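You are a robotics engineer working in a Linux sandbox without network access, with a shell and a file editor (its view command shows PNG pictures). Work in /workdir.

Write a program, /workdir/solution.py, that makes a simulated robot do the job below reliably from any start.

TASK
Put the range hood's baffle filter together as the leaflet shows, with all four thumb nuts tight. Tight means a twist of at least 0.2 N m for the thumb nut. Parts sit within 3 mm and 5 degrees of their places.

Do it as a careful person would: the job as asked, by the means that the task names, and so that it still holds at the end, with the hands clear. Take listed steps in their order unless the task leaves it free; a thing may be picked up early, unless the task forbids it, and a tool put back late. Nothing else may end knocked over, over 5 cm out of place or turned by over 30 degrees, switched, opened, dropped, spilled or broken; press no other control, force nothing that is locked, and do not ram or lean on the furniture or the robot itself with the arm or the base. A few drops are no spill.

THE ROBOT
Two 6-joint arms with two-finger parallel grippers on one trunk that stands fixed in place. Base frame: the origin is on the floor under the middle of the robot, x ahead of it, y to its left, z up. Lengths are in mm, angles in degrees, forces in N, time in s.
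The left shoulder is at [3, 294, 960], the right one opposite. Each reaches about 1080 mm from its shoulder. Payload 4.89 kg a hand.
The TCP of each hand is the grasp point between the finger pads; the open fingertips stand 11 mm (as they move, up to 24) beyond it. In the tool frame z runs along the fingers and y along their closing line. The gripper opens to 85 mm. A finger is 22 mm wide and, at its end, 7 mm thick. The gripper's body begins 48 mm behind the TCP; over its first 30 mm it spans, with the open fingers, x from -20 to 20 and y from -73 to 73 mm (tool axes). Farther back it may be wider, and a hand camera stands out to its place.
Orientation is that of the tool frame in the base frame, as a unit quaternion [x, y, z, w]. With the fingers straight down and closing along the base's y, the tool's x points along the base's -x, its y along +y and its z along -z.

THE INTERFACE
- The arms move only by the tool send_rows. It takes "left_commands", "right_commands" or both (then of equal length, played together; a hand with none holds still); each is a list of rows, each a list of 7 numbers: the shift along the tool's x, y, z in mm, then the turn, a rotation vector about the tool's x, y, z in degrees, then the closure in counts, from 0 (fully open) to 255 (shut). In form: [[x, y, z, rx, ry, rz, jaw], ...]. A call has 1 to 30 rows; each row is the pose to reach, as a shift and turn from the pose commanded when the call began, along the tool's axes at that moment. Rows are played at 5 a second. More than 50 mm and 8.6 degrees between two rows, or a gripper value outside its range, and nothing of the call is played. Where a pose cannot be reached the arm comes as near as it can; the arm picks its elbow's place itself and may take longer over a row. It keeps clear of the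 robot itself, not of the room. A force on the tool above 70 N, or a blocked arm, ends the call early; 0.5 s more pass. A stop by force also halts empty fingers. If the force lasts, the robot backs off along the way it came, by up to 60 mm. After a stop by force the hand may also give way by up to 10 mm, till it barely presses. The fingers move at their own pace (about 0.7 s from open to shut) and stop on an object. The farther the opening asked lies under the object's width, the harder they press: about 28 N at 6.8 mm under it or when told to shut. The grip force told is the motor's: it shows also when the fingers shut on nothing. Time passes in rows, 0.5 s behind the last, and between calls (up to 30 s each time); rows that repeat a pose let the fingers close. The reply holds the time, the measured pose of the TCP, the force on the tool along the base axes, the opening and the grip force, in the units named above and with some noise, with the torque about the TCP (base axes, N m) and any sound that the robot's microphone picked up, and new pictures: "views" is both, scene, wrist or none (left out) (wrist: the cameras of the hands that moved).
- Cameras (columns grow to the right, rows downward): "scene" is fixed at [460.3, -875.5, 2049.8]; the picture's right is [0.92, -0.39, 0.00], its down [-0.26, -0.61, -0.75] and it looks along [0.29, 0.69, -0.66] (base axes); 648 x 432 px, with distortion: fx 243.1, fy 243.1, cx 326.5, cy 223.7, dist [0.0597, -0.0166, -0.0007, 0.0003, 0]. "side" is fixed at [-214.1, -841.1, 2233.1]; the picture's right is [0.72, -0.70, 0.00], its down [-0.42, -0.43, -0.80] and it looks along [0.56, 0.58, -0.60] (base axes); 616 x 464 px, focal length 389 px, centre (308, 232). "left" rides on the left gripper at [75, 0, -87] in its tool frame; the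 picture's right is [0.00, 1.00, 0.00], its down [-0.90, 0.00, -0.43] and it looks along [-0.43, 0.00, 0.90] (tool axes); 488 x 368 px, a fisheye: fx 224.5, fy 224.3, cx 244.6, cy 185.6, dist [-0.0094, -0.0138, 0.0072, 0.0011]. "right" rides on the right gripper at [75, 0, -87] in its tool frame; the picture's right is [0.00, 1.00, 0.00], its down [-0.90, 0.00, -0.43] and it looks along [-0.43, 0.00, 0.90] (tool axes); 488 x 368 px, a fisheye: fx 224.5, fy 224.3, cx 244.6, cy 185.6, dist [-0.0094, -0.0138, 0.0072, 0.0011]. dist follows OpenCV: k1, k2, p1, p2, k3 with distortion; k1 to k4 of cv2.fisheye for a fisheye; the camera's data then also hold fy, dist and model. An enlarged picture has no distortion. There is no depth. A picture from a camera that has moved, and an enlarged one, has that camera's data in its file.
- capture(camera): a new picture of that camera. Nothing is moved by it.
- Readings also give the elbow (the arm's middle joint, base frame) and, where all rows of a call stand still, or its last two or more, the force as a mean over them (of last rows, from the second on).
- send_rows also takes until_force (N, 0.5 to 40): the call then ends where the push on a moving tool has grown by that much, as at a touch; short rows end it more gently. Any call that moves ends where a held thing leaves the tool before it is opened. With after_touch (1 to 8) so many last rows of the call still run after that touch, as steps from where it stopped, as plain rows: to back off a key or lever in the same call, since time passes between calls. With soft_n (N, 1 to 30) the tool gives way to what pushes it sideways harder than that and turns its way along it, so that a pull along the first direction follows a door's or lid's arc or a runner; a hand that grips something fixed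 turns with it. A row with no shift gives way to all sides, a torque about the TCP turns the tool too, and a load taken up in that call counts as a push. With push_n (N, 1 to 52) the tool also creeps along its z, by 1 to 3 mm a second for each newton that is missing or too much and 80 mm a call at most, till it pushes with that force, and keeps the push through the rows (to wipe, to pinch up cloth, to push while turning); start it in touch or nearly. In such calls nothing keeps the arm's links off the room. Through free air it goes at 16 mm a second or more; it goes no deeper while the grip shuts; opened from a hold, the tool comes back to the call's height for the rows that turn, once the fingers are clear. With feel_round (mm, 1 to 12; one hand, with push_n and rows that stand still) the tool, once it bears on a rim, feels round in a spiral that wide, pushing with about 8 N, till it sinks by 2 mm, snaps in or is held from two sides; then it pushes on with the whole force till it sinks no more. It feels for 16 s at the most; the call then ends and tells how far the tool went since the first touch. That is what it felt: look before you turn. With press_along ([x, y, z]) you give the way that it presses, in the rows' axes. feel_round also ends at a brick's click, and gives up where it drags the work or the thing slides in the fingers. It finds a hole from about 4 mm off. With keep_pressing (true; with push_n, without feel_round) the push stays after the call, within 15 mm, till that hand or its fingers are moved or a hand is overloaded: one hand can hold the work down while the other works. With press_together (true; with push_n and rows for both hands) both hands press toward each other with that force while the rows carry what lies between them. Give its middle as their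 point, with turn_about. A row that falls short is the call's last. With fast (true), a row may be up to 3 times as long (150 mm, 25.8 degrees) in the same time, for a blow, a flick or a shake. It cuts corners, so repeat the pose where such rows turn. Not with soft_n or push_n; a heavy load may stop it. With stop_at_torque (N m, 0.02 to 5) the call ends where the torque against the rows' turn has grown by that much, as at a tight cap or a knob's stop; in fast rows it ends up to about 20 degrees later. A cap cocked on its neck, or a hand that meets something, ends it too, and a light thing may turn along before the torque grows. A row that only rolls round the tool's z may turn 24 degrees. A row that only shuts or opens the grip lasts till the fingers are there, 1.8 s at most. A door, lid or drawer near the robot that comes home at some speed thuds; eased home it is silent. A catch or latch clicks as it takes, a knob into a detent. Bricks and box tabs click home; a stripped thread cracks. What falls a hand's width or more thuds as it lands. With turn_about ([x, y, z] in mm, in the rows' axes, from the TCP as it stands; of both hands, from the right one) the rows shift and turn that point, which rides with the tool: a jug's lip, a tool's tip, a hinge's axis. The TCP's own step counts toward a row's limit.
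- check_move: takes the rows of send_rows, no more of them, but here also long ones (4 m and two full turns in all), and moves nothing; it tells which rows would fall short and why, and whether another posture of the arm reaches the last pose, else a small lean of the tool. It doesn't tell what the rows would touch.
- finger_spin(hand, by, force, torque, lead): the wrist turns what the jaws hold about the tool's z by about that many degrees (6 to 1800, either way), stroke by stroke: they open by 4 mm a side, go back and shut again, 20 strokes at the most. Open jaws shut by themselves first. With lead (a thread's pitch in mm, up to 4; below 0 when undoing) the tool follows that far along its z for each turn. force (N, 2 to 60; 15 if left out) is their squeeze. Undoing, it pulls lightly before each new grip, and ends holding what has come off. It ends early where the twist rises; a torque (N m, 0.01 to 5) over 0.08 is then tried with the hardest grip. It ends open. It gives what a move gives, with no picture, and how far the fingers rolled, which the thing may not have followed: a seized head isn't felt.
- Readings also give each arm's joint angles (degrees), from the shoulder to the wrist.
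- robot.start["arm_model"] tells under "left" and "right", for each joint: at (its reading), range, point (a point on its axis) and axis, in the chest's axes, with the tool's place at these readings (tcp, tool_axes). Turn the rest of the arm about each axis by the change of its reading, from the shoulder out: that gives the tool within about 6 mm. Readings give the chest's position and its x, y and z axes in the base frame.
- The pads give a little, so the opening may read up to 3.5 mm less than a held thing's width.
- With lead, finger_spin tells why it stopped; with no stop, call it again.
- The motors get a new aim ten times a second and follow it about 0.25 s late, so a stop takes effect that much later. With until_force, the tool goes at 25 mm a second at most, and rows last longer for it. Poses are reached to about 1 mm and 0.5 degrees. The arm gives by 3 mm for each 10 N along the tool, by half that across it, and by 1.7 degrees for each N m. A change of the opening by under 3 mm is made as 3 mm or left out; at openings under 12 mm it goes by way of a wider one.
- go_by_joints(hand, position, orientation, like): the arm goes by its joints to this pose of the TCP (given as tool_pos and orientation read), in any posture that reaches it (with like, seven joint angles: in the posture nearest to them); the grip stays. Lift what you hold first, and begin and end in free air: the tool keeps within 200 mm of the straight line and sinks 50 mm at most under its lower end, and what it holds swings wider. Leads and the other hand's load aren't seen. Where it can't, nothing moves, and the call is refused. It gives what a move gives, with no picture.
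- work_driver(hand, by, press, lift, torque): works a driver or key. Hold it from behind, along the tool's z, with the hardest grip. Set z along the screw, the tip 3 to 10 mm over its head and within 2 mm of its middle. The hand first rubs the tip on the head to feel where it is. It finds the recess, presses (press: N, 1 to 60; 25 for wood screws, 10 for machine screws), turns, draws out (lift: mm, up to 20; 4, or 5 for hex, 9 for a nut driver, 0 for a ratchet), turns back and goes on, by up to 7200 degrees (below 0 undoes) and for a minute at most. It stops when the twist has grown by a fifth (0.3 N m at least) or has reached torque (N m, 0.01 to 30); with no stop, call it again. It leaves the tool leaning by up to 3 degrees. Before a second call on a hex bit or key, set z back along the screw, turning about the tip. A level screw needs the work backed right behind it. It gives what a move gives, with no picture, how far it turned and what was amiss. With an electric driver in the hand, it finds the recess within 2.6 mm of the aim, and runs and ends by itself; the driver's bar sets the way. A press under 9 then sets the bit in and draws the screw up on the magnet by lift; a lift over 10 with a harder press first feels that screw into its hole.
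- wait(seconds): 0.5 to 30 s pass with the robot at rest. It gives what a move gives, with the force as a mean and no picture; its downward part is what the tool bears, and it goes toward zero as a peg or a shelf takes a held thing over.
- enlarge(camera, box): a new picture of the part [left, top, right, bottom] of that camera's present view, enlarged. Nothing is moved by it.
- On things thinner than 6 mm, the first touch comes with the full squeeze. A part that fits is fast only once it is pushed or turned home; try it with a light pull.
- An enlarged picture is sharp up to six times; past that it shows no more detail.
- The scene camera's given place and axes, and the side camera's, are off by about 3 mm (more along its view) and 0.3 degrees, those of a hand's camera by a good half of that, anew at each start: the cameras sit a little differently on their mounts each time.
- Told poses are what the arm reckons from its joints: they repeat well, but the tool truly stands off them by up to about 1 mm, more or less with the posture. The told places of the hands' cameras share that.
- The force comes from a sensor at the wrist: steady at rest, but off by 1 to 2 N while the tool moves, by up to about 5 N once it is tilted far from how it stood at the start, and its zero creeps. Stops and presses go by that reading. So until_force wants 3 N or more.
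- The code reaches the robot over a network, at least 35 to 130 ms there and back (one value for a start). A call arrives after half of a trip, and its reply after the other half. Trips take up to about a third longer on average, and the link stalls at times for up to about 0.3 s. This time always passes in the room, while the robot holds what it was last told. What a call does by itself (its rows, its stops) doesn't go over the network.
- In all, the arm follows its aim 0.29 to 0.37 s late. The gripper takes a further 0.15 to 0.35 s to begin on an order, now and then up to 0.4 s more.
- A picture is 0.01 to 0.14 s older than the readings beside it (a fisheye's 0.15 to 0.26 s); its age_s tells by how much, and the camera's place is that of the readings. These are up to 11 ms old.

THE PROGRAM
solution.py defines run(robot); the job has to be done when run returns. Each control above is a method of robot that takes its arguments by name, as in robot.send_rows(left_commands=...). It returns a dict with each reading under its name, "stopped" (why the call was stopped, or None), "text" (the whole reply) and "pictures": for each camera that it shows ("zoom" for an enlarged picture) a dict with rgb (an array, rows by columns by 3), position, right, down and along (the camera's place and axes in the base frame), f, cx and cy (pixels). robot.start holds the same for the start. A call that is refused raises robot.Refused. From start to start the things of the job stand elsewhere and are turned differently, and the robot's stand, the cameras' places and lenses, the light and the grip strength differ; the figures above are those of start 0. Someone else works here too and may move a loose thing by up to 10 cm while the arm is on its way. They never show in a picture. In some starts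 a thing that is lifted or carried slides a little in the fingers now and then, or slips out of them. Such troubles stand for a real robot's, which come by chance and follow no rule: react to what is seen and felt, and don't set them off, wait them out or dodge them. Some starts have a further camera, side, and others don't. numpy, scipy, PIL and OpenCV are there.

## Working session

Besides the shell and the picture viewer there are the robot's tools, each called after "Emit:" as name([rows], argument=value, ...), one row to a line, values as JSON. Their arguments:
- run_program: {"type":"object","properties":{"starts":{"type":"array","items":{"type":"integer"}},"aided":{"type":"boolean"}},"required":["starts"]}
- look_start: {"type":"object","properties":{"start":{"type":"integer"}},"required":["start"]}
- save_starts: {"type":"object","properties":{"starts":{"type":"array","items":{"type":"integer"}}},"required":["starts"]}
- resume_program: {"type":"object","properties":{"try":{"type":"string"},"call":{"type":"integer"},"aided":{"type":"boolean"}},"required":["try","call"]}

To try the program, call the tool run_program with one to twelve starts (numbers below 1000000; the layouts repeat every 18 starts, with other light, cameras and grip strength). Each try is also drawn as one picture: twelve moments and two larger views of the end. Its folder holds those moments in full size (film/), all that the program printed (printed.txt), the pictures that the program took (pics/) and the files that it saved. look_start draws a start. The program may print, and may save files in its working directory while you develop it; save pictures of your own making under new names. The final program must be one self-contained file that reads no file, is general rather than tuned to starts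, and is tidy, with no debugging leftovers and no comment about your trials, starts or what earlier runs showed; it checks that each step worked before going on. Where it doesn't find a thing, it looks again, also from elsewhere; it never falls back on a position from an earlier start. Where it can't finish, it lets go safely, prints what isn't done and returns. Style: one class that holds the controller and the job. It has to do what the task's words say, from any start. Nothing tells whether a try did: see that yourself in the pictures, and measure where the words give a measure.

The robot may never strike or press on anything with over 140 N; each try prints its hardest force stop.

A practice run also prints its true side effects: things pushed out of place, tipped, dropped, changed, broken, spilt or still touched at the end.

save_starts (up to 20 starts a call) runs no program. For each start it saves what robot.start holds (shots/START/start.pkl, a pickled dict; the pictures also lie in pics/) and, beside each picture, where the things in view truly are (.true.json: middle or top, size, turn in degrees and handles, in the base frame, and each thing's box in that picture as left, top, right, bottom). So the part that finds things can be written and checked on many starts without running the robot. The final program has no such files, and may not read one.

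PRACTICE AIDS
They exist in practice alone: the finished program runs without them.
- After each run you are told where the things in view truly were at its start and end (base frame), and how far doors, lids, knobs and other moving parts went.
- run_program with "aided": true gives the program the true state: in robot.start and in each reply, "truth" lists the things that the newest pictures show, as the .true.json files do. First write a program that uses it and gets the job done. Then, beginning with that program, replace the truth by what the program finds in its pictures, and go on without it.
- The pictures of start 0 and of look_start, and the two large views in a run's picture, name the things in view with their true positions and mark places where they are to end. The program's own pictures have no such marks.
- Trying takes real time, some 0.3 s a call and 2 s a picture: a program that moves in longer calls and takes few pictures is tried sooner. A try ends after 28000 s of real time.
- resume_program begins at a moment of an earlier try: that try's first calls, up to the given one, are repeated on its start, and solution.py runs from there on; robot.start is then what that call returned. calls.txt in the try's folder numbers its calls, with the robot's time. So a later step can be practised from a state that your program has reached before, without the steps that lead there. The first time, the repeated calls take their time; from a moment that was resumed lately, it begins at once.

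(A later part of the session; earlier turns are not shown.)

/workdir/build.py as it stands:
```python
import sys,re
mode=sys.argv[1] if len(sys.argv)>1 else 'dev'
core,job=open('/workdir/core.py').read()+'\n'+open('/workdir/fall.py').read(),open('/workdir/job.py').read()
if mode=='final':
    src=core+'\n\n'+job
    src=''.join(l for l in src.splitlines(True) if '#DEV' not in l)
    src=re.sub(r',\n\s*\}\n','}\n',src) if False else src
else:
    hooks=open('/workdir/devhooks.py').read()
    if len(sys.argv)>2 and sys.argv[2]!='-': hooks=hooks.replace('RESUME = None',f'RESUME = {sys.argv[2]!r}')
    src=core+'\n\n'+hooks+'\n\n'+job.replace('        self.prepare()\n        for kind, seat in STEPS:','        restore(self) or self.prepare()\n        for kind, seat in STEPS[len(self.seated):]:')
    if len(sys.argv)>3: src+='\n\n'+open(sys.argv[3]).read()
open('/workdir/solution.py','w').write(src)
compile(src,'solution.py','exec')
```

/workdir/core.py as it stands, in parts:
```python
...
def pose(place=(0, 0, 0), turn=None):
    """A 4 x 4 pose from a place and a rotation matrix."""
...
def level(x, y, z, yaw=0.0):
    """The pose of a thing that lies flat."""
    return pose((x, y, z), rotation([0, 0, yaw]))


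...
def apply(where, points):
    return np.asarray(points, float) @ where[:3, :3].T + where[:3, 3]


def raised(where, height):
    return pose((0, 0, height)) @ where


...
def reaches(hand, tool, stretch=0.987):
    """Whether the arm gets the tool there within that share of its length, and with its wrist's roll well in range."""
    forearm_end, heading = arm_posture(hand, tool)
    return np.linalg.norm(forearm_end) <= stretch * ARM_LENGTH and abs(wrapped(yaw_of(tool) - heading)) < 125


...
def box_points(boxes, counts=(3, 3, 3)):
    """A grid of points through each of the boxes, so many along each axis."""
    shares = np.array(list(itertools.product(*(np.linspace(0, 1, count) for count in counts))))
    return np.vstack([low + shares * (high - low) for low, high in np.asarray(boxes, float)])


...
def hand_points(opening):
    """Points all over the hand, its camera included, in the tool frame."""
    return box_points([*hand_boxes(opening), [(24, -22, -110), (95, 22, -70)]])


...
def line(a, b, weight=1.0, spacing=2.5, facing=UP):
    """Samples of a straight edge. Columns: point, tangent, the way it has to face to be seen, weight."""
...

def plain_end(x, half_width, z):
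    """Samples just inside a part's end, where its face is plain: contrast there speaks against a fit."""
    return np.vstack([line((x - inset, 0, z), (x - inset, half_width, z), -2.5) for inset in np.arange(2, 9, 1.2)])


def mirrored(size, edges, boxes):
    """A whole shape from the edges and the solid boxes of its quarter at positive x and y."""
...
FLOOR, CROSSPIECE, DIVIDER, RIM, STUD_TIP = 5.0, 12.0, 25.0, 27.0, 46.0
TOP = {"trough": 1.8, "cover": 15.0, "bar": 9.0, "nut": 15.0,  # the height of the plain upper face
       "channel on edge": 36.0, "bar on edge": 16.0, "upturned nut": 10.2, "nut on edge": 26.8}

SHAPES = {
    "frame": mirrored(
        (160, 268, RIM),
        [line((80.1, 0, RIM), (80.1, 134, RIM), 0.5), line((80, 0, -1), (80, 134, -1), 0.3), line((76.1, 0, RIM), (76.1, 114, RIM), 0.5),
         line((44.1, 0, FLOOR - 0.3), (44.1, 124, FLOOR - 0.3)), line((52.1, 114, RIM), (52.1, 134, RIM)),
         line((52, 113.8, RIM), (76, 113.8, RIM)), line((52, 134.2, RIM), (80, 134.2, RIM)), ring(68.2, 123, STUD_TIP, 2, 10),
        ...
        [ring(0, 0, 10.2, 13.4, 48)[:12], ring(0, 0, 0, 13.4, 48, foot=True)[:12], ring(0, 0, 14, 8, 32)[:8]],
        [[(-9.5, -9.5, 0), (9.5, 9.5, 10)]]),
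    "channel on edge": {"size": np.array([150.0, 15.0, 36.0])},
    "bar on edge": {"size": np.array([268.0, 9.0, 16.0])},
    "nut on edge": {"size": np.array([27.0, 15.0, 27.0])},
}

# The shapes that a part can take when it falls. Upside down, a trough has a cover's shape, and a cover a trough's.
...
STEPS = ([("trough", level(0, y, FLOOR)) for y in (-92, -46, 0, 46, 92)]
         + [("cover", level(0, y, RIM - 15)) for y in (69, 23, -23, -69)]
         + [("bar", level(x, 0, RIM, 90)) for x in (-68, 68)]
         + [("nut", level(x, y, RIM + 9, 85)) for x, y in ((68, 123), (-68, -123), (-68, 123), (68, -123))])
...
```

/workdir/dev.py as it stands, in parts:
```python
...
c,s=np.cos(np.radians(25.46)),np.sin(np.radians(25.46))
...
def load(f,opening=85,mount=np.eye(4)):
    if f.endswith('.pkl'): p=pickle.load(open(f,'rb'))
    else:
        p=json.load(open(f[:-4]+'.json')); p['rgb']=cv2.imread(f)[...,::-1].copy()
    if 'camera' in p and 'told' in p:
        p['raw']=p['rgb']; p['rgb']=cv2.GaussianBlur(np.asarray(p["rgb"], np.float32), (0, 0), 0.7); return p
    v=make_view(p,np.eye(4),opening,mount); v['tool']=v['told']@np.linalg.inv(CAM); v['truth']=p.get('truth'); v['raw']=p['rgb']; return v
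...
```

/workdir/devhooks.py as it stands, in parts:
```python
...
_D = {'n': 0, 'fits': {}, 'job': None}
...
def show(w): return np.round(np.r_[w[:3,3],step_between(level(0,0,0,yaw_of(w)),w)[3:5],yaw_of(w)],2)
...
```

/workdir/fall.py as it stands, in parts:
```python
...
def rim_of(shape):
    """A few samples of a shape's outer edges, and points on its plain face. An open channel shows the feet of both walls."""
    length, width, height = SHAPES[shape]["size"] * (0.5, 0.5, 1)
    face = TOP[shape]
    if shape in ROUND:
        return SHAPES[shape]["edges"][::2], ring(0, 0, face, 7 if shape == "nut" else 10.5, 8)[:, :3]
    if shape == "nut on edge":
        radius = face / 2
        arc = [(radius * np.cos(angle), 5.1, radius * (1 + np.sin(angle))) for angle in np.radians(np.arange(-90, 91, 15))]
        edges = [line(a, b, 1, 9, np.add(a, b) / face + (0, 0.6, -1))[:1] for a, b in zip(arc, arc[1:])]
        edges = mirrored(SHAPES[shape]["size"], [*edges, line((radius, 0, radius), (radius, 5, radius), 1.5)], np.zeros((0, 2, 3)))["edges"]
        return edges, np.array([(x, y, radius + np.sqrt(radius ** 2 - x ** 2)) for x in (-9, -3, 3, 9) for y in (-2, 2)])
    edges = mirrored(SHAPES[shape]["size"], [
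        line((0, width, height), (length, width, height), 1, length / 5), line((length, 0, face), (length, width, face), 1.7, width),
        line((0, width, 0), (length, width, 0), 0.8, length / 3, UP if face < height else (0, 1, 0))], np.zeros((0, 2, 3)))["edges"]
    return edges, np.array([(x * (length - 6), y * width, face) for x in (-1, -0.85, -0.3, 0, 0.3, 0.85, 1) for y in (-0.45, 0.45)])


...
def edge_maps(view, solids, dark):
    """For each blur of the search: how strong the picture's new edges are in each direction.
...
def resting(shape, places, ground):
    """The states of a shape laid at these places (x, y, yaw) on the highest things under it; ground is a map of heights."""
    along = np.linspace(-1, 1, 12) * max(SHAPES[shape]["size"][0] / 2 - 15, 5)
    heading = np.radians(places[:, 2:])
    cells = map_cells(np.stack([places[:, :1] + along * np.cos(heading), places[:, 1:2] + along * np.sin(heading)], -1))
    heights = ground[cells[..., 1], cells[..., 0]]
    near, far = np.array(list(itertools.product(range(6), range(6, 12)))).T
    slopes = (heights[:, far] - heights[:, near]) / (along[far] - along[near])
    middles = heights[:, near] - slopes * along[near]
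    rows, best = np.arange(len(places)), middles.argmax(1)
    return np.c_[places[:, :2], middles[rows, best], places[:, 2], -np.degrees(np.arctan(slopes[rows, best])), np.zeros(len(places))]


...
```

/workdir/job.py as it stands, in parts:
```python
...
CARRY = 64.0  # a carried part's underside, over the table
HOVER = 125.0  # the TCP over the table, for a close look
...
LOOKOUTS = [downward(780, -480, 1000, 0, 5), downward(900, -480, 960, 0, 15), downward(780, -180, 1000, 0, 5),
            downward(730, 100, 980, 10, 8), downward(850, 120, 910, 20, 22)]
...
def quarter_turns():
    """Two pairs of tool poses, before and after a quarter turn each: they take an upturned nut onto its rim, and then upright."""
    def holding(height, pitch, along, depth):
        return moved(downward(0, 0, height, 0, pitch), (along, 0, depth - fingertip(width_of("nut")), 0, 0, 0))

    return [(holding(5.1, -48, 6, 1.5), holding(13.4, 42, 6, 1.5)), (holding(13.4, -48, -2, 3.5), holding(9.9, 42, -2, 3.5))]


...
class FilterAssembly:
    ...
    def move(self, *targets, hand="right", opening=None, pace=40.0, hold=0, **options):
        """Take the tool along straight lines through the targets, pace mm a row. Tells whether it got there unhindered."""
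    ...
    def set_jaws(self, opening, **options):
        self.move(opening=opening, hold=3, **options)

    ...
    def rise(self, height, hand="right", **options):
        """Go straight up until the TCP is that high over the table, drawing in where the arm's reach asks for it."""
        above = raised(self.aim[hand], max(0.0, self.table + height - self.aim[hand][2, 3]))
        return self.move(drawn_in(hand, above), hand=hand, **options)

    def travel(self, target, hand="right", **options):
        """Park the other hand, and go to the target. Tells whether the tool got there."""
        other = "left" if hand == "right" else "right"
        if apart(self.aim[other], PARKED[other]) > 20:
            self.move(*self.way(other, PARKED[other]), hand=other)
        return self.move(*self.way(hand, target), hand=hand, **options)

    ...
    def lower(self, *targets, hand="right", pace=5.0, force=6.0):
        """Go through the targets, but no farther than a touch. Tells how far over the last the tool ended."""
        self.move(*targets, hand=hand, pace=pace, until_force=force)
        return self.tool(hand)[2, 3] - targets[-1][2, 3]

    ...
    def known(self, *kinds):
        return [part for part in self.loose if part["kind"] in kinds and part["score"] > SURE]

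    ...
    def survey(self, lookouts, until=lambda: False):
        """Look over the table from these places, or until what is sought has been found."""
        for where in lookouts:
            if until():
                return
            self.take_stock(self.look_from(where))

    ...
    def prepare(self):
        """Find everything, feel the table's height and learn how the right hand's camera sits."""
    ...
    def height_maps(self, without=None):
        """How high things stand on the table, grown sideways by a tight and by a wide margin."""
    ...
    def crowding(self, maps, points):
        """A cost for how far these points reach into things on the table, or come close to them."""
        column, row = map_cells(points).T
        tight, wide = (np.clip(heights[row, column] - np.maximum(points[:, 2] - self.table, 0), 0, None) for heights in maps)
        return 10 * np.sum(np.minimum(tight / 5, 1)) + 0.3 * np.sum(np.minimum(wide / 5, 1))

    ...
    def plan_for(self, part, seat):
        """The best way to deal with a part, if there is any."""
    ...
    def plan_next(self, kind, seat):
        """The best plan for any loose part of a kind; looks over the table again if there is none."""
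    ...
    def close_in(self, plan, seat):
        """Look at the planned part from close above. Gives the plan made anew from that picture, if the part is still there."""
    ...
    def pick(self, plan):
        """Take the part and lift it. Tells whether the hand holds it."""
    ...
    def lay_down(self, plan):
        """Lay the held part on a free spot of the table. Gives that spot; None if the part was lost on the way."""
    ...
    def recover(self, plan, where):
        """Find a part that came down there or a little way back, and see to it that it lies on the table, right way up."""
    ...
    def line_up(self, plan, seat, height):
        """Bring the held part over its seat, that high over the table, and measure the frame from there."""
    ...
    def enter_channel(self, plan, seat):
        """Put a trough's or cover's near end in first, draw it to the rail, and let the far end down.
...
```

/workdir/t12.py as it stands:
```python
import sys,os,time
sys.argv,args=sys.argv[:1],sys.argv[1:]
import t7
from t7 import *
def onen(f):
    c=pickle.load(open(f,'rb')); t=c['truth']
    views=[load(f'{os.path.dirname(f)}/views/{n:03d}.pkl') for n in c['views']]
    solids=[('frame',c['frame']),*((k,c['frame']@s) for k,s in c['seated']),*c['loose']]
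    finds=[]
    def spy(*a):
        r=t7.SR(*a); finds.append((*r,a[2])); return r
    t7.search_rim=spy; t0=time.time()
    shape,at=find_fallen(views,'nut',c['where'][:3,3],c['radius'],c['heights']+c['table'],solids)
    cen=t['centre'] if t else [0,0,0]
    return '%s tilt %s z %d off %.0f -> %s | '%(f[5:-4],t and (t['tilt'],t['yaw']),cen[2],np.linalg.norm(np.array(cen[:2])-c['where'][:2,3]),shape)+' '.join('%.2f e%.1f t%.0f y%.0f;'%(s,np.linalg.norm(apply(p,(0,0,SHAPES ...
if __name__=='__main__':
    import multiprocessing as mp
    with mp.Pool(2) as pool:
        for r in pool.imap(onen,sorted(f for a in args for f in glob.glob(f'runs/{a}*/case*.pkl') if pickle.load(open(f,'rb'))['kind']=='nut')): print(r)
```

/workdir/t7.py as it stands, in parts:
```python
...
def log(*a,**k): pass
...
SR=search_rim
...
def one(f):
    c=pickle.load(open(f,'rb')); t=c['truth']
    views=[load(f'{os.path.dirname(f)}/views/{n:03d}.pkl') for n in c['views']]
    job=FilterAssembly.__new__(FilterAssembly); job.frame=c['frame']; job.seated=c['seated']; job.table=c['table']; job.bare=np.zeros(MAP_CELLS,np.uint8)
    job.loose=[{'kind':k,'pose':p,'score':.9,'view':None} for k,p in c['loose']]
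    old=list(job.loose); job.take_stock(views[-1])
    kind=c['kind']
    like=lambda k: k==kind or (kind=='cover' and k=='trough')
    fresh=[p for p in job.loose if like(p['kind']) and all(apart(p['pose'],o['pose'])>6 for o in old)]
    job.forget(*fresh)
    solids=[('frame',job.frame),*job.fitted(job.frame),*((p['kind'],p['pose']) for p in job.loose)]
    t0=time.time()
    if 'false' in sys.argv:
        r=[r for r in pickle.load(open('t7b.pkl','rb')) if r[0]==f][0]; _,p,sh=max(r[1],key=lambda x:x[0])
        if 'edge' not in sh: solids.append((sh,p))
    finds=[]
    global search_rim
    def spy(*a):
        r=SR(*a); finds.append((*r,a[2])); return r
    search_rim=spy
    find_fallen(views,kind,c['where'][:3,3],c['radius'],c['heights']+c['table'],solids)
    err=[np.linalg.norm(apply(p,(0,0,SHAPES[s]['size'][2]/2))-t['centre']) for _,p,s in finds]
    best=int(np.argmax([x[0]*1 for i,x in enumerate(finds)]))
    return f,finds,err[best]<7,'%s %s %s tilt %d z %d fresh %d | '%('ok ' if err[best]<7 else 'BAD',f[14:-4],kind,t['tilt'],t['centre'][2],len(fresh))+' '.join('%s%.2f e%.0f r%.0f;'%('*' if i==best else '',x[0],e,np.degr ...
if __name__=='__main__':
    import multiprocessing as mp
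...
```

```bash
cd /workdir && cat > t13.py <<'EOF'
import sys,os
sys.argv=sys.argv[:1]
import t7
from t7 import *
R0=t7.rim_of
def variant(lo,ax,sil,half):
    radius=13.4
    arc = [(radius * np.cos(a), half, radius * (1 + np.sin(a))) for a in np.radians(np.arange(lo, 91, 15))]
    edges = [line(a, b, 1, 9, np.add(a, b) / 26.8 * (1,0,1) + (0, ax, -1))[:1] for a, b in zip(arc, arc[1:])]
    edges = mirrored((27,15,27), [*edges, line((radius, 0, radius), (radius, 5, radius), sil)], np.zeros((0, 2, 3)))["edges"]
    return edges, np.array([(x, y, radius + np.sqrt(radius ** 2 - x ** 2)) for x in (-9, -3, 3, 9) for y in (-2, 2)])
F=['038_start37/case192','038_start37/case195','038_start37/case204','038_start37/case216','037_start66/case171','037_start50/case172','037_start50/case175','037_start63/case161']
V=[(-90,1,1.5,5.1),(-30,1,1.5,5.1),(-30,0,1.5,5.1),(0,0,1.5,5.1),(0,0,0.5,5.1),(0,0,3,5.1),(-30,-1,1.5,5.1),(0,-1,1.5,5.1),(0,2,1.5,5.1)]
def one(f):
    f='runs/'+f+'.pkl'; c=pickle.load(open(f,'rb')); t=c['truth']
    views=[load(f'{os.path.dirname(f)}/views/{n:03d}.pkl') for n in c['views']]
    solids=[('frame',c['frame']),*((k,c['frame']@s) for k,s in c['seated']),*c['loose']]
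    maps=[edge_maps(v,solids,True) for v in views]
    o=np.arange(-20,21,4.0); places=np.stack(np.meshgrid(o,o,np.arange(-90,90,15)),-1).reshape(-1,3)+(*t['centre'][:2],0)
    out=[]
    for v in V:
        e=variant(*v); t7.rim_of=lambda s:e
        s,p=t7.SR(views,maps,'nut on edge',places,c['heights']+c['table'],np.zeros((0,3)))
        out.append('%.2f/%.0f'%(s,np.linalg.norm(apply(p,(0,0,13.4))-t['centre'])))
    return f[5:-4]+' tilt %2d '%t['tilt']+' '.join(out)
if __name__=='__main__':
    import multiprocessing as mp
    with mp.Pool(2) as pool:
        for r in pool.imap(one,F): print(r)
EOF
time python3 t13.py
```

```text
038_start37/case192 tilt 90 0.40/2 0.46/2 0.46/2 0.50/3 0.48/2 0.52/2 0.47/3 0.51/2 0.46/3
038_start37/case195 tilt 90 0.38/2 0.43/2 0.44/2 0.48/2 0.46/2 0.50/3 0.44/2 0.48/2 0.45/2
038_start37/case204 tilt 90 0.42/3 0.47/3 0.47/3 0.52/3 0.51/3 0.54/3 0.48/3 0.52/3 0.47/3
038_start37/case216 tilt 90 0.41/3 0.46/2 0.47/2 0.51/2 0.49/2 0.53/2 0.47/2 0.51/2 0.46/3
037_start66/case171 tilt  0 0.34/2 0.34/4 0.37/2 0.38/2 0.36/2 0.40/2 0.38/2 0.40/2 0.33/2
037_start50/case172 tilt  0 0.32/1 0.33/4 0.36/3 0.38/3 0.38/2 0.39/2 0.37/2 0.39/3 0.33/2
037_start50/case175 tilt  0 0.38/6 0.38/5 0.41/6 0.43/6 0.42/6 0.46/6 0.44/6 0.44/6 0.37/5
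037_start63/case161 tilt  2 0.32/2 0.32/1 0.35/1 0.35/2 0.36/1 0.36/5 0.37/3 0.37/3 0.31/3
real	1m28.972s
user	2m54.694s
sys	0m0.398s
```

```bash
cd /workdir && python3 - <<'EOF'
def sub(f,pairs):
    s=open(f).read()
    for a,b in pairs:
        assert s.count(a)==1,(f,a,s.count(a))
        s=s.replace(a,b)
    open(f,'w').write(s)
sub('core.py',[
('''    "nut on edge": {"size": np.array([27.0, 15.0, 27.0])},
''',''),
('''        [[(-9.5, -9.5, 0), (9.5, 9.5, 10)]]),
''','''        [[(-9.5, -9.5, 0), (9.5, 9.5, 10)]]),
    "nut on edge": mirrored(
        (27, 15, 27),
        [arch(5.1, 13.4, 12), line((13.4, 0, 13.4), (13.4, 5, 13.4), 1.5, 1.2)],
        [[(-9.5, -5, 4), (9.5, 5, 23)]]),
'''),
('''"nut on edge": 26.8}''','''"nut on edge": 25.0}'''),
('''def plain_end(''','''def arch(y, radius, count):
    """Samples of an upper quarter of a wheel's rim; it shows from above and from that side of the wheel."""
    angle = (np.arange(count) + 0.5) * np.pi / 2 / count
    out = np.stack([np.cos(angle), 0 * angle, np.sin(angle)], 1)
    return np.hstack([(0, y, radius) + radius * out, np.cross((0, 1, 0), out), out + (0, 2, 0), np.ones((count, 1))])


def plain_end(''')])
s=open('fall.py').read()
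a=s.index('        radius = face / 2\n'); b=s.index('    edges = mirrored(SHAPES[shape]["size"], [\n')
s=s[:a]+'        return SHAPES[shape]["edges"][::2], box_points([((-9, -2, face), (9, 2, face))], (4, 2, 1))\n'+s[b:]
open('fall.py','w').write(s)
EOF
cat > x13.py <<'EOF'
class Edge(FilterAssembly):
    def __init__(self,robot):
        super().__init__(robot)
        global find_fallen
        self.ff=find_fallen; find_fallen=self.find_fallen; self.T={}
    def view(self,hand='right'):
        v=super().view(hand)
        self.T[_D['n']]=[t for t in self.reply.get('truth') or [] if 'nut' in t['name']]
        return v
    def find_fallen(self,views,kind,middle,radius,ground,solids):
        first=_D['n']-2
        rest=[p['pose'][:2,3] for p in self.known('nut')]
        T=[t for n in range(first,first+3) for t in self.T[n] if all(np.linalg.norm(np.array(t['centre'][:2])-r)>6 for r in rest)]
        t=min(T,key=lambda t:np.linalg.norm(np.array(t['centre'][:2])-middle[:2]),default=None)
        pickle.dump({'views':[first,first+1,first+2],'kind':'nut','where':pose(middle),'radius':radius,'truth':t,'heights':self.height_maps()[1].astype(np.uint8),'table':self.table,'frame':self.frame,'seated':list(self.seated),'loose':[(p['kind'],p['pose']) for p in self.loose]},open(f'case{first:03d}.pkl','wb'))
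        shape,found=self.ff(views,kind,middle,radius,ground,solids)
        err=99 if found is None or t is None else np.linalg.norm(apply(found,(0,0,SHAPES[shape]['size'][2]/2))-t['centre'])
        log('NUT',t and (t['centre'],t['tilt'],t['yaw']),shape,'err',round(err,1),'view',first)
        return shape,found
    def assemble(self):
        self.prepare()
        for kind in ('cover','cover','cover','cover'):
            seat=STEPS[len(self.seated)][1]; seat=level(0,seat[1,3],FLOOR)
            plan=self.close_in(self.plan_next(kind,seat),seat)
            if plan and plan['action']=='seat' and self.pick(plan):
                self.line_up(plan,seat,CARRY); self.line_up(plan,seat,40); self.enter_channel(plan,seat); self.set_jaws(40); self.rise(HOVER); self.carried=None
                self.seated.append((kind,seat))
        self.survey(LOOKOUTS[:2])
        rng=np.random.default_rng(int(abs(self.frame[0,3]*1000))%100000)
        for trial in range(5):
            seat=STEPS[11+trial%4][1]
            if not self.known('nut'): break
            part=self.known('nut')[0]
            plan=self.close_in(self.plan_for(part,seat),seat)
            if plan is None or not self.pick(plan): continue
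            plan['shape']='upturned nut'
            spot=self.lay_down(plan)
            if spot is None: continue
            maps=self.height_maps()
            opts=[spot@level(0,0,0,y) for y in rng.uniform(-100,100,30)]
            opts=[s for s in opts if all(reaches('right',s@g) and self.crowding(maps,apply(s@g,hand_points(37)))<10 for g in quarter_turns()[1])] or [spot]
            after,before=(opts[0]@g for g in quarter_turns()[1])
            self.travel(raised(before,25),opening=37); self.lower(before,pace=3); self.set_jaws(19)
            self.move(raised(before,25),raised(after,25),pace=10); self.lower(raised(after,-4),pace=1.5,force=4); self.set_jaws(39)
            self.move(raised(self.aim['right'],25),pace=10)
            log('NUT STOOD',show(opts[0]))
            try: self.recover({'kind':'nut','part':{'pose':spot}},spot); log('NUT BACK')
            except Unfinished as e: log('NUT',e)
def run(robot): Edge(robot).run()
EOF
python3 build.py dev - x13.py && grep -n "def rim_of" -A14 fall.py && python3 t12.py 038_start37 | sed 's/_start//; s/case//' | cut -c1-170
```

```text
27:def rim_of(shape):
28-    """A few samples of a shape's outer edges, and points on its plain face. An open channel shows the feet of both walls."""
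29-    length, width, height = SHAPES[shape]["size"] * (0.5, 0.5, 1)
30-    face = TOP[shape]
31-    if shape in ROUND:
32-        return SHAPES[shape]["edges"][::2], ring(0, 0, face, 7 if shape == "nut" else 10.5, 8)[:, :3]
33-    if shape == "nut on edge":
34-        return SHAPES[shape]["edges"][::2], box_points([((-9, -2, face), (9, 2, face))], (4, 2, 1))
35-    edges = mirrored(SHAPES[shape]["size"], [
36-        line((0, width, height), (length, width, height), 1, length / 5), line((length, 0, face), (length, width, face), 1.7, width),
37-        line((0, width, 0), (length, width, 0), 0.8, length / 3, UP if face < height else (0, 1, 0))], np.zeros((0, 2, 3)))["edges"]
38-    return edges, np.array([(x * (length - 6), y * width, face) for x in (-1, -0.85, -0.3, 0, 0.3, 0.85, 1) for y in (-0.45, 0.45)])
39-
40-
41-def direction_of(pieces):
03837/170 tilt (0, -14.0) z 748 off 43 -> nut | 0.48 e1.3 t2 y-98; 0.41 e3.0 t18 y-1; 0.32 e5.7 t6 y-58; 10s
03837/189 tilt (180, -71.0) z 747 off 29 -> upturned nut | 0.41 e1.0 t3 y-89; 0.57 e0.4 t2 y-92; 0.34 e6.5 t4 y41; 10s
03837/192 tilt (90, -5.0) z 754 off 2 -> nut on edge | 0.37 e3.6 t40 y-1; 0.36 e1.4 t36 y1; 0.46 e3.0 t5 y-4; 9s
03837/195 tilt (90, -5.0) z 754 off 8 -> nut on edge | 0.34 e7.7 t1 y-99; 0.32 e0.9 t37 y2; 0.45 e2.0 t5 y-3; 10s
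03837/204 tilt (90, -6.0) z 754 off 1 -> nut on edge | 0.35 e7.6 t2 y-1; 0.34 e1.0 t39 y-2; 0.48 e3.3 t3 y-6; 9s
03837/210 tilt (90, -6.0) z 754 off 0 -> nut on edge | 0.36 e6.7 t5 y-1; 0.33 e3.5 t22 y-1; 0.47 e2.3 t5 y-7; 9s
03837/216 tilt (90, -6.0) z 753 off 1 -> nut on edge | 0.36 e4.9 t7 y-1; 0.34 e0.5 t40 y-3; 0.46 e2.2 t1 y-5; 9s
```

Emit:
run_program(starts=[300,301], aided=true)

```text
start 300: the program ran to its end; ended at 764 s after 216 calls; force stops 0; side effects: none; picture: runs/041_start300/film.png
truly, at the start (base frame, mm): filter frame middle [823.0, -187.0, 763.0], turned -91.0 degrees; grease trough middle [710.0, -5.0, 747.0], turned -89.0 degrees; grease trough middle [710.0, 62.0, 747.0], turned -92.0 degrees; grease trough middle [700.0, 151.0, 747.0], turned -84.0 degrees; grease trough middle [907.0, -3.0, 747.0], turned -100.0 degrees; grease trough middle [919.0, 106.0, 747.0], turned 96.0 degrees; baffle cover middle [640.0, -309.0, 747.0], turned -180.0 degrees; baffle cover middle [702.0, -432.0, 747.0], turned -94.0 degrees; baffle cover middle [905.0, -385.0, 747.0], turned -88.0 degrees; baffle cover middle [890.0, -469.0, 747.0], turned -85.0 degrees; clamp bar middle [609.0, -60.0, 744.0], turned -92.0 degrees; clamp bar middle [698.0, -187.0, 744.0], turned -88.0 degrees; thumb nut middle [715.0, -492.0, 748.0], turned -134.0 degrees; thumb nut middle [936.0, -532.0, 748.0], turned -85.0 degrees; thumb nut middle [727.0, -359.0, 748.0], turned -5.0 degrees; thumb nut middle [1033.0, -488.0, 748.0], turned -64.0 degrees
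truly, at the end (base frame, mm): filter frame middle [822.0, -187.0, 763.0], turned -91.0 degrees; grease trough middle [710.0, -5.0, 747.0], turned -89.0 degrees; grease trough middle [710.0, 62.0, 747.0], turned -92.0 degrees; grease trough middle [700.0, 151.0, 747.0], turned -84.0 degrees; grease trough middle [907.0, -3.0, 747.0], turned -100.0 degrees; grease trough middle [919.0, 106.0, 747.0], turned 96.0 degrees; baffle cover middle [822.0, -141.0, 752.0], turned -91.0 degrees; baffle cover middle [821.0, -234.0, 752.0], turned -91.0 degrees; baffle cover middle [821.0, -280.0, 752.0], turned -91.0 degrees; baffle cover middle [822.0, -188.0, 752.0], turned -91.0 degrees; clamp bar middle [609.0, -60.0, 744.0], turned -92.0 degrees; clamp bar middle [698.0, -187.0, 744.0], turned -88.0 degrees; thumb nut middle [650.0, -563.0, 748.0], turned -132.0 degrees; thumb nut middle [935.0, -416.0, 748.0], turned -108.0 degrees; thumb nut middle [730.0, -401.0, 748.0], turned -11.0 degrees; thumb nut middle [903.0, -464.0, 748.0], turned -42.0 degrees
A nut is not where it should be; looking for it.
A nut is not where it should be; looking for it.
A nut is not where it should be; looking for it.
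A nut is not where it should be; looking for it.
Not done: 1 x trough, 4 x cover, 2 x bar, 4 x nut still to be fitted.

start 301: the program ran to its end; ended at 854 s after 245 calls; force stops 0; side effects: none; picture: runs/041_start301/film.png
truly, at the start (base frame, mm): filter frame middle [858.0, -179.0, 763.0], turned -94.0 degrees; grease trough middle [710.0, -5.0, 747.0], turned -89.0 degrees; grease trough middle [889.0, 32.0, 747.0], turned 69.0 degrees; grease trough middle [700.0, 199.0, 747.0], turned -80.0 degrees; grease trough middle [916.0, 189.0, 747.0], turned -106.0 degrees; grease trough middle [737.0, 116.0, 747.0], turned 89.0 degrees; baffle cover middle [692.0, -375.0, 747.0], turned -86.0 degrees; baffle cover middle [695.0, -522.0, 747.0], turned -4.0 degrees; baffle cover middle [861.0, -372.0, 747.0], turned -85.0 degrees; baffle cover middle [901.0, -443.0, 747.0], turned -93.0 degrees; clamp bar middle [635.0, -178.0, 744.0], turned -85.0 degrees; clamp bar middle [692.0, -202.0, 744.0], turned -86.0 degrees; thumb nut middle [637.0, -506.0, 748.0], turned -177.0 degrees; thumb nut middle [883.0, -518.0, 748.0], turned -149.0 degrees; thumb nut middle [817.0, -563.0, 748.0], turned -127.0 degrees; thumb nut middle [943.0, -594.0, 748.0], turned -114.0 degrees
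truly, at the end (base frame, mm): filter frame middle [856.0, -179.0, 763.0], turned -94.0 degrees; grease trough middle [710.0, -5.0, 747.0], turned -89.0 degrees; grease trough middle [889.0, 32.0, 747.0], turned 69.0 degrees; grease trough middle [700.0, 199.0, 747.0], turned -80.0 degrees; grease trough middle [916.0, 189.0, 747.0], turned -106.0 degrees; grease trough middle [737.0, 116.0, 747.0], turned 89.0 degrees; baffle cover middle [855.0, -178.0, 752.0], turned -94.0 degrees; baffle cover middle [859.0, -133.0, 752.0], turned 86.0 degrees; baffle cover middle [850.0, -271.0, 752.0], turned -94.0 degrees; baffle cover middle [853.0, -225.0, 752.0], turned -94.0 degrees; clamp bar middle [635.0, -178.0, 744.0], turned -85.0 degrees; clamp bar middle [692.0, -202.0, 744.0], turned -86.0 degrees; thumb nut middle [629.0, -515.0, 748.0], turned -154.0 degrees; thumb nut middle [883.0, -518.0, 748.0], turned -149.0 degrees; thumb nut middle [817.0, -563.0, 748.0], turned -127.0 degrees; thumb nut middle [934.0, -482.0, 748.0], turned -107.0 degrees
A nut is not where it should be; looking for it.
A nut is not where it should be; looking for it.
A nut is not where it should be; looking for it.
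A nut is not where it should be; looking for it.
A nut is not where it should be; looking for it.
Not done: 1 x trough, 4 x cover, 2 x bar, 4 x nut still to be fitted.
```

```bash
cd /workdir && for s in 300 301; do grep -h "^NUT\|noretr\|^retrieve\|  fallen" runs/041_start$s/log.txt | sed 's/fallen.*\] \[/ [/' | cut -c1-130; echo; done
```

```text
NUT STOOD [ 711.71 -496.34 739.64 0. 0. 15.24]
NUT ([711.0, -499.0, 754.0], 90, -75.0) nut on edge err 2.8 view 41
retrieve nut nut on edge [ 713.6 -497.3 777.6 -72.8 0. 0. ] [-0. 0. 38. -0. 0. 0.] 33.0 0.0
NUT ([712.0, -496.0, 748.0], 0, -134.0) nut err 1.7 view 44
NUT BACK
NUT STOOD [ 919.71 -464.34 739.64 0. 0. 87.76]
NUT ([915.0, -466.0, 754.0], 90, -1.0) nut on edge err 1.8 view 51
retrieve nut nut on edge [ 915.5 -465.6 777.6 -2.6 0. 0. ] [-0. 0. 38. -0. 0. 0.] 33.0 0.0
NUT ([903.0, -464.0, 748.0], 0, -42.0) nut err 1.9 view 54
NUT BACK
NUT STOOD [ 727.71 -400.34 739.64 0. 0. 6.02]
NUT ([726.0, -401.0, 753.0], 90, -84.0) nut on edge err 2.8 view 61
retrieve nut nut on edge [ 729.1 -399.7 777.6 -82.9 0. 0. ] [-0. 0. 38. -0. 0. 0.] 33.0 0.0
NUT ([730.0, -401.0, 748.0], 0, -11.0) nut err 1.9 view 64
NUT BACK
NUT STOOD [ 919.71 -416.34 739.64 0. 0. 86.23]
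NUT ([914.0, -418.0, 753.0], 90, 176.0) nut on edge err 3.5 view 71
retrieve nut nut on edge [ 913.9 -413.9 777.6 -2.5 0. 0. ] [-0. 0. 38. -0. 0. 0.] 33.0 0.0
NUT ([935.0, -416.0, 748.0], 0, -108.0) nut err 2.0 view 74
NUT BACK

NUT STOOD [ 628.65 -513.69 739.44 0. 0. 83.8 ]
NUT ([625.0, -516.0, 754.0], 90, 173.0) nut on edge err 3.6 view 41
retrieve nut nut on edge [ 624.4 -512.3 777.4 -6.6 0. 0. ] [-0. 0. 38. -0. 0. 0.] 33.0 0.0
NUT ([630.0, -513.0, 748.0], 0, -173.0) nut err 2.1 view 44
NUT BACK
NUT STOOD [ 932.65 -481.69 739.44 0. 0. 88.79]
NUT ([933.0, -484.0, 753.0], 90, 179.0) nut on edge err 3.0 view 51
retrieve nut nut on edge [ 932.4 -481.1 777.4 -3. 0. 0. ] [-0. 0. 38. -0. 0. 0.] 33.0 0.0
NUT ([932.0, -481.0, 748.0], 0, -106.0) nut err 2.1 view 54
NUT BACK
NUT STOOD [ 628.65 -513.69 739.44 0. 0. 86.75]
NUT ([633.0, -517.0, 754.0], 90, 176.0) nut on edge err 2.8 view 61
retrieve nut nut on edge [ 633.6 -514.4 777.4 -3.7 0. 0. ] [-0. 0. 38. -0. 0. 0.] 33.0 0.0
NUT ([628.0, -512.0, 748.0], 0, -138.0) nut err 2.3 view 64
NUT BACK
NUT STOOD [ 932.65 -481.69 739.44 0. 0. 85.78]
NUT ([928.0, -484.0, 754.0], 90, 175.0) nut on edge err 2.6 view 71
retrieve nut nut on edge [ 927.5 -481.9 777.4 -5.3 0. 0. ] [-0. 0. 38. -0. 0. 0.] 33.0 0.0
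NUT ([934.0, -482.0, 748.0], 0, -107.0) nut err 2.0 view 74
NUT BACK
NUT STOOD [ 628.65 -513.69 739.44 0. 0. 22.89]
NUT ([626.0, -513.0, 754.0], 90, -67.0) nut on edge err 3.1 view 81
retrieve nut nut on edge [ 628.6 -511.4 777.4 -67.7 0. 0. ] [-0. 0. 38. -0. 0. 0.] 33.0 0.0
NUT ([629.0, -515.0, 748.0], 0, -154.0) nut err 1.9 view 84
NUT BACK
```

```bash
cd /workdir && python3 - <<'EOF'
s=open('x13.py').read()
s=s.replace("after,before=(opts[0]@g for g in quarter_turns()[1])","before,after=(opts[0]@g for g in quarter_turns()[0]); before=raised(before,4.8)")
s=s.replace("for g in quarter_turns()[1])] or","for g in quarter_turns()[0])] or").replace("range(5)","range(6)")
open('x14.py','w').write(s)
EOF
python3 build.py dev - x14.py
```

```text
(no output)
```

Emit:
run_program(starts=[302,305], aided=true)

```text
start 302: the program ran to its end; ended at 1642 s after 442 calls; force stops 0; side effects: none; picture: runs/042_start302/film.png
truly, at the start (base frame, mm): filter frame middle [840.0, -190.0, 763.0], turned -80.0 degrees; grease trough middle [685.0, -1.0, 747.0], turned -95.0 degrees; grease trough middle [678.0, 66.0, 747.0], turned -92.0 degrees; grease trough middle [685.0, 191.0, 747.0], turned -86.0 degrees; grease trough middle [934.0, 148.0, 747.0], turned -70.0 degrees; grease trough middle [878.0, -1.0, 747.0], turned -93.0 degrees; baffle cover middle [689.0, -379.0, 747.0], turned -92.0 degrees; baffle cover middle [709.0, -486.0, 747.0], turned 137.0 degrees; baffle cover middle [897.0, -376.0, 747.0], turned -91.0 degrees; baffle cover middle [961.0, -456.0, 747.0], turned -67.0 degrees; clamp bar middle [649.0, -187.0, 744.0], turned -95.0 degrees; clamp bar middle [701.0, -176.0, 744.0], turned -88.0 degrees; thumb nut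 middle [848.0, -580.0, 748.0], turned 87.0 degrees; thumb nut middle [827.0, -497.0, 748.0], turned -53.0 degrees; thumb nut middle [746.0, -591.0, 748.0], turned 10.0 degrees; thumb nut middle [902.0, -564.0, 748.0], turned -143.0 degrees
truly, at the end (base frame, mm): filter frame middle [838.0, -191.0, 763.0], turned -80.0 degrees; grease trough middle [685.0, -1.0, 747.0], turned -95.0 degrees; grease trough middle [678.0, 66.0, 747.0], turned -92.0 degrees; grease trough middle [685.0, 191.0, 747.0], turned -86.0 degrees; grease trough middle [934.0, 148.0, 747.0], turned -70.0 degrees; grease trough middle [878.0, -1.0, 747.0], turned -93.0 degrees; baffle cover middle [846.0, -236.0, 752.0], turned -80.0 degrees; baffle cover middle [830.0, -146.0, 752.0], turned 100.0 degrees; baffle cover middle [854.0, -282.0, 752.0], turned -80.0 degrees; baffle cover middle [838.0, -191.0, 752.0], turned -80.0 degrees; clamp bar middle [649.0, -187.0, 744.0], turned -95.0 degrees; clamp bar middle [701.0, -176.0, 744.0], turned -88.0 degrees; thumb nut middle [782.0, -521.0, 748.0], turned 137.0 degrees; thumb nut middle [823.0, -478.0, 748.0], turned -71.0 degrees; thumb nut middle [727.0, -557.0, 748.0], turned 116.0 degrees; thumb nut middle [902.0, -564.0, 748.0], turned -143.0 degrees
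A nut is not where it should be; looking for it.
A nut is not where it should be; looking for it.
A nut is not where it should be; looking for it.
A nut is not where it should be; looking for it.
A nut is not where it should be; looking for it.
A nut is not where it should be; looking for it.
Not done: 1 x trough, 4 x cover, 2 x bar, 4 x nut still to be fitted.

start 305: the program ran to its end; ended at 1588 s after 420 calls; force stops 0; side effects: none; picture: runs/042_start305/film.png
truly, at the start (base frame, mm): filter frame middle [825.0, -193.0, 763.0], turned -88.0 degrees; grease trough middle [715.0, -14.0, 747.0], turned -89.0 degrees; grease trough middle [714.0, 63.0, 747.0], turned -91.0 degrees; grease trough middle [741.0, 170.0, 747.0], turned 124.0 degrees; grease trough middle [904.0, 17.0, 747.0], turned -95.0 degrees; grease trough middle [929.0, 116.0, 747.0], turned 76.0 degrees; baffle cover middle [618.0, -264.0, 747.0], turned 173.0 degrees; baffle cover middle [684.0, -466.0, 747.0], turned 14.0 degrees; baffle cover middle [861.0, -412.0, 747.0], turned 76.0 degrees; baffle cover middle [996.0, -520.0, 747.0], turned 118.0 degrees; clamp bar middle [602.0, -26.0, 744.0], turned 93.0 degrees; clamp bar middle [679.0, -186.0, 744.0], turned -87.0 degrees; thumb nut middle [705.0, -587.0, 748.0], turned -82.0 degrees; thumb nut middle [790.0, -587.0, 748.0], turned 115.0 degrees; thumb nut middle [773.0, -508.0, 748.0], turned -3.0 degrees; thumb nut middle [881.0, -484.0, 748.0], turned -56.0 degrees
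truly, at the end (base frame, mm): filter frame middle [824.0, -193.0, 763.0], turned -88.0 degrees; grease trough middle [715.0, -14.0, 747.0], turned -89.0 degrees; grease trough middle [714.0, 63.0, 747.0], turned -91.0 degrees; grease trough middle [741.0, 170.0, 747.0], turned 124.0 degrees; grease trough middle [904.0, 17.0, 747.0], turned -95.0 degrees; grease trough middle [929.0, 116.0, 747.0], turned 76.0 degrees; baffle cover middle [618.0, -264.0, 747.0], turned 173.0 degrees; baffle cover middle [684.0, -466.0, 747.0], turned 14.0 degrees; baffle cover middle [827.0, -284.0, 752.0], turned 92.0 degrees; baffle cover middle [996.0, -520.0, 747.0], turned 118.0 degrees; clamp bar middle [602.0, -26.0, 744.0], turned 93.0 degrees; clamp bar middle [679.0, -186.0, 744.0], turned -87.0 degrees; thumb nut middle [747.0, -587.0, 748.0], turned 49.0 degrees; thumb nut middle [826.0, -457.0, 748.0], turned -122.0 degrees; thumb nut middle [771.0, -530.0, 748.0], turned 145.0 degrees; thumb nut middle [881.0, -484.0, 748.0], turned -56.0 degrees
A nut is not where it should be; looking for it.
A nut is not where it should be; looking for it.
A nut is not where it should be; looking for it.
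A nut is not where it should be; looking for it.
A nut is not where it should be; looking for it.
A nut is not where it should be; looking for it.
Not done: 4 x trough, 4 x cover, 2 x bar, 4 x nut still to be fitted.
```

```bash
cd /workdir && for s in 302 305; do grep -h "^NUT\|noretr" runs/042_start$s/log.txt | cut -c1-100; echo; done
```

```text
NUT STOOD [ 743.11 -556.79 739.64 0. 0. 49.84]
NUT ([744.0, -555.0, 753.0], 90, -41.0) nut on edge err 1.9 view 41
NUT ([745.0, -553.0, 747.0], 180, -75.0) upturned nut err 0.6 view 44
NUT ([743.0, -559.0, 748.0], 0, 51.0) nut err 1.3 view 47
NUT BACK
NUT STOOD [ 807.11 -540.79 739.64 0. 0. 39.28]
NUT ([809.0, -540.0, 753.0], 90, 129.0) nut on edge err 2.4 view 54
NUT ([826.0, -549.0, 754.0], 90, -36.0) nut on edge err 2.1 view 57
NUT ([832.0, -540.0, 754.0], 90, 140.0) nut on edge err 3.4 view 60
NUT ([820.0, -559.0, 747.0], 180, -129.0) upturned nut err 0.9 view 63
NUT ([806.0, -542.0, 748.0], 0, 99.0) nut err 1.1 view 66
NUT BACK
NUT STOOD [ 823.11 -492.79 739.64 0. 0. 73.79]
NUT ([826.0, -492.0, 754.0], 90, -17.0) nut on edge err 3.4 view 73
NUT ([838.0, -492.0, 747.0], 180, 50.0) upturned nut err 0.9 view 76
NUT ([823.0, -493.0, 748.0], 0, -80.0) nut err 1.5 view 79
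NUT BACK
NUT STOOD [ 807.11 -540.79 739.64 0. 0. 92.74]
NUT ([804.0, -539.0, 754.0], 90, -177.0) nut on edge err 2.9 view 86
NUT ([782.0, -521.0, 748.0], 0, 137.0) nut err 1.6 view 89
NUT BACK
NUT STOOD [ 743.11 -556.79 739.64 0. 0. 63.9 ]
NUT ([743.0, -555.0, 754.0], 90, -25.0) nut on edge err 2.6 view 96
NUT ([727.0, -557.0, 747.0], 180, -105.0) upturned nut err 0.8 view 99
NUT ([727.0, -557.0, 748.0], 0, 116.0) nut err 1.4 view 102
NUT BACK
NUT STOOD [ 823.11 -476.79 739.64 0. 0. 91.14]
NUT ([818.0, -475.0, 754.0], 90, 1.0) nut on edge err 2.2 view 109
NUT ([823.0, -479.0, 747.0], 180, 45.0) upturned nut err 0.6 view 112
NUT ([823.0, -478.0, 748.0], 0, -71.0) nut err 1.4 view 115
NUT BACK

NUT STOOD [ 730.19 -585.18 739.14 0. 0. 61.31]
NUT ([734.0, -585.0, 754.0], 90, 152.0) nut on edge err 3.2 view 29
NUT ([735.0, -586.0, 747.0], 180, 95.0) upturned nut err 1.1 view 32
NUT ([731.0, -570.0, 748.0], 0, -39.0) nut err 2.0 view 35
NUT BACK
NUT STOOD [ 794.19 -553.18 739.14 0. 0. 72.58]
NUT ([794.0, -551.0, 754.0], 90, 163.0) nut on edge err 3.6 view 42
NUT ([795.0, -554.0, 747.0], 180, -166.0) upturned nut err 1.2 view 45
NUT ([794.0, -554.0, 748.0], 0, -178.0) nut err 2.1 view 48
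NUT BACK
NUT STOOD [ 778.19 -505.18 739.14 0. 0. 42.2 ]
NUT ([782.0, -506.0, 754.0], 90, -47.0) nut on edge err 3.7 view 55
NUT ([780.0, -507.0, 747.0], 180, -56.0) upturned nut err 0.6 view 58
NUT ([778.0, -507.0, 748.0], 0, 71.0) nut err 2.2 view 61
NUT BACK
NUT STOOD [ 794.19 -553.18 739.14 0. 0. 57.63]
NUT ([797.0, -554.0, 754.0], 90, 147.0) nut on edge err 3.0 view 68
NUT ([797.0, -550.0, 747.0], 180, 134.0) upturned nut err 1.0 view 71
NUT ([826.0, -457.0, 748.0], 0, -122.0) nut err 1.8 view 74
NUT BACK
NUT STOOD [ 778.19 -505.18 739.14 0. 0. 32.21]
NUT ([779.0, -502.0, 754.0], 90, 124.0) nut on edge err 3.6 view 81
NUT ([781.0, -502.0, 747.0], 180, -167.0) upturned nut err 0.6 view 84
NUT ([771.0, -530.0, 748.0], 0, 145.0) nut err 1.5 view 87
NUT BACK
NUT STOOD [ 730.19 -569.18 739.14 0. 0. 20.15]
NUT ([737.0, -583.0, 754.0], 90, -71.0) nut on edge err 2.9 view 94
NUT ([731.0, -586.0, 747.0], 180, -45.0) upturned nut err 1.3 view 97
NUT ([747.0, -587.0, 748.0], 0, 49.0) nut err 2.0 view 100
NUT BACK
```

```bash
cd /workdir && python3 build.py final && wc solution.py && awk 'length>140' solution.py | wc -l; grep -n -i -E "DEV|pickle|log\(|open\(|truth|imwrite|trial|start 0|earlier" solution.py | head -20; python3 -m pyflakes solution.py 2>&1 | head; diff old/final_a.py solution.py
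```

```text
 1547 10162 82763 solution.py
0
368:    """Of the trial steps, the one that lays the most edge samples on contrast."""
681:            trials = (states + steps * (3, 3, 5, 2, 4, 8) * size).reshape(-1, 6)
682:            sag = np.abs(np.sin(np.radians(trials[:, 4:]))) * SHAPES[shape]["size"][:2] / 2
683:            trials[:, 2] = np.maximum(trials[:, 2], table + sag.sum(1) - 1)
684:            afloat = trials[:, 2] - sag[:, 1] - resting(shape, trials[:, [0, 1, 3]], ground)[:, 2]
685:            taken = np.any(np.linalg.norm(trials[:, None, :3] - known, axis=-1) < 7, axis=-1)
686:            scores = np.concatenate([rim_scores(views, maps, blur, shape, some) for some in batches(trials)])
688:            states, scores = trials[scores.argmax(0) * count + np.arange(count)], scores.max(0)
python3.13: No module named pyflakes
182a183,189
> def arch(y, radius, count):
>     """Samples of an upper quarter of a wheel's rim; it shows from above and from that side of the wheel."""
>     angle = (np.arange(count) + 0.5) * np.pi / 2 / count
>     out = np.stack([np.cos(angle), 0 * angle, np.sin(angle)], 1)
>     return np.hstack([(0, y, radius) + radius * out, np.cross((0, 1, 0), out), out + (0, 2, 0), np.ones((count, 1))])
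> 
> 
199c206
<        "channel on edge": 36.0, "bar on edge": 16.0, "upturned nut": 10.2}
---
>        "channel on edge": 36.0, "bar on edge": 16.0, "upturned nut": 10.2, "nut on edge": 25.0}
234a242,245
>     "nut on edge": mirrored(
>         (27, 15, 27),
>         [arch(5.1, 13.4, 12), line((13.4, 0, 13.4), (13.4, 5, 13.4), 1.5, 1.2)],
>         [[(-9.5, -5, 4), (9.5, 5, 23)]]),
241c252,253
<             "bar": ("bar", "bar on edge"), "nut": ("nut", "upturned nut")}
---
>             "bar": ("bar", "bar on edge"), "nut": ("nut", "upturned nut", "nut on edge")}
> ROUND = ("nut", "upturned nut")
574c586
<     if shape in POSTURES["nut"]:
---
>     if shape in ROUND:
575a588,589
>     if shape == "nut on edge":
>         return SHAPES[shape]["edges"][::2], box_points([((-9, -2, face), (9, 2, face))], (4, 2, 1))
680c694
<     offsets, yaws = np.arange(-radius, radius + 1, 4.0), np.arange(-90, 90, 90 if kind == "nut" else 3)
---
>     offsets, yaws = np.arange(-radius, radius + 1, 4.0), np.arange(-90, 90, 15 if kind == "nut" else 3)
685c699,700
<     finds = {shape: search_rim(views, maps, shape, places, ground, known) for shape in POSTURES[kind]}
---
>     finds = {shape: search_rim(views, maps, shape, places[places[:, 2] % 90 == 0] if shape in ROUND else places, ground, known)
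>              for shape in POSTURES[kind]}
697c712
<                  "channel on edge": 22.0, "bar on edge": 9.0, "upturned nut": 2.0}
---
>                  "channel on edge": 22.0, "bar on edge": 9.0, "upturned nut": 2.0, "nut on edge": 14.0}
730,732c745,747
< def like_turns(kind):
<     """The turns about its upright after which a part looks the same."""
<     return range(0, 360, 15 if kind == "nut" else 180)
---
> def like_turns(shape):
>     """The turns about its upright after which a shape looks the same."""
>     return range(0, 360, 15 if shape in ROUND else 180)
1296c1311
<         for turn, askew, room, (grip, laid_as, cost) in itertools.product(like_turns(kind), (0, 20, -20), (5, 10, 18), grips):
---
>         for turn, askew, room, (grip, laid_as, cost) in itertools.product(like_turns(shape), (0, 20, -20), (5, 10, 18), grips):
1328c1343
<             if self.travel(raised(before, 25), opening=width_of("nut") + 10) and self.lower(before, pace=3) < 3:
---
>             if self.travel(raised(before, 25), opening=width_of("nut") + 16) and self.lower(before, pace=3) < 3:
```

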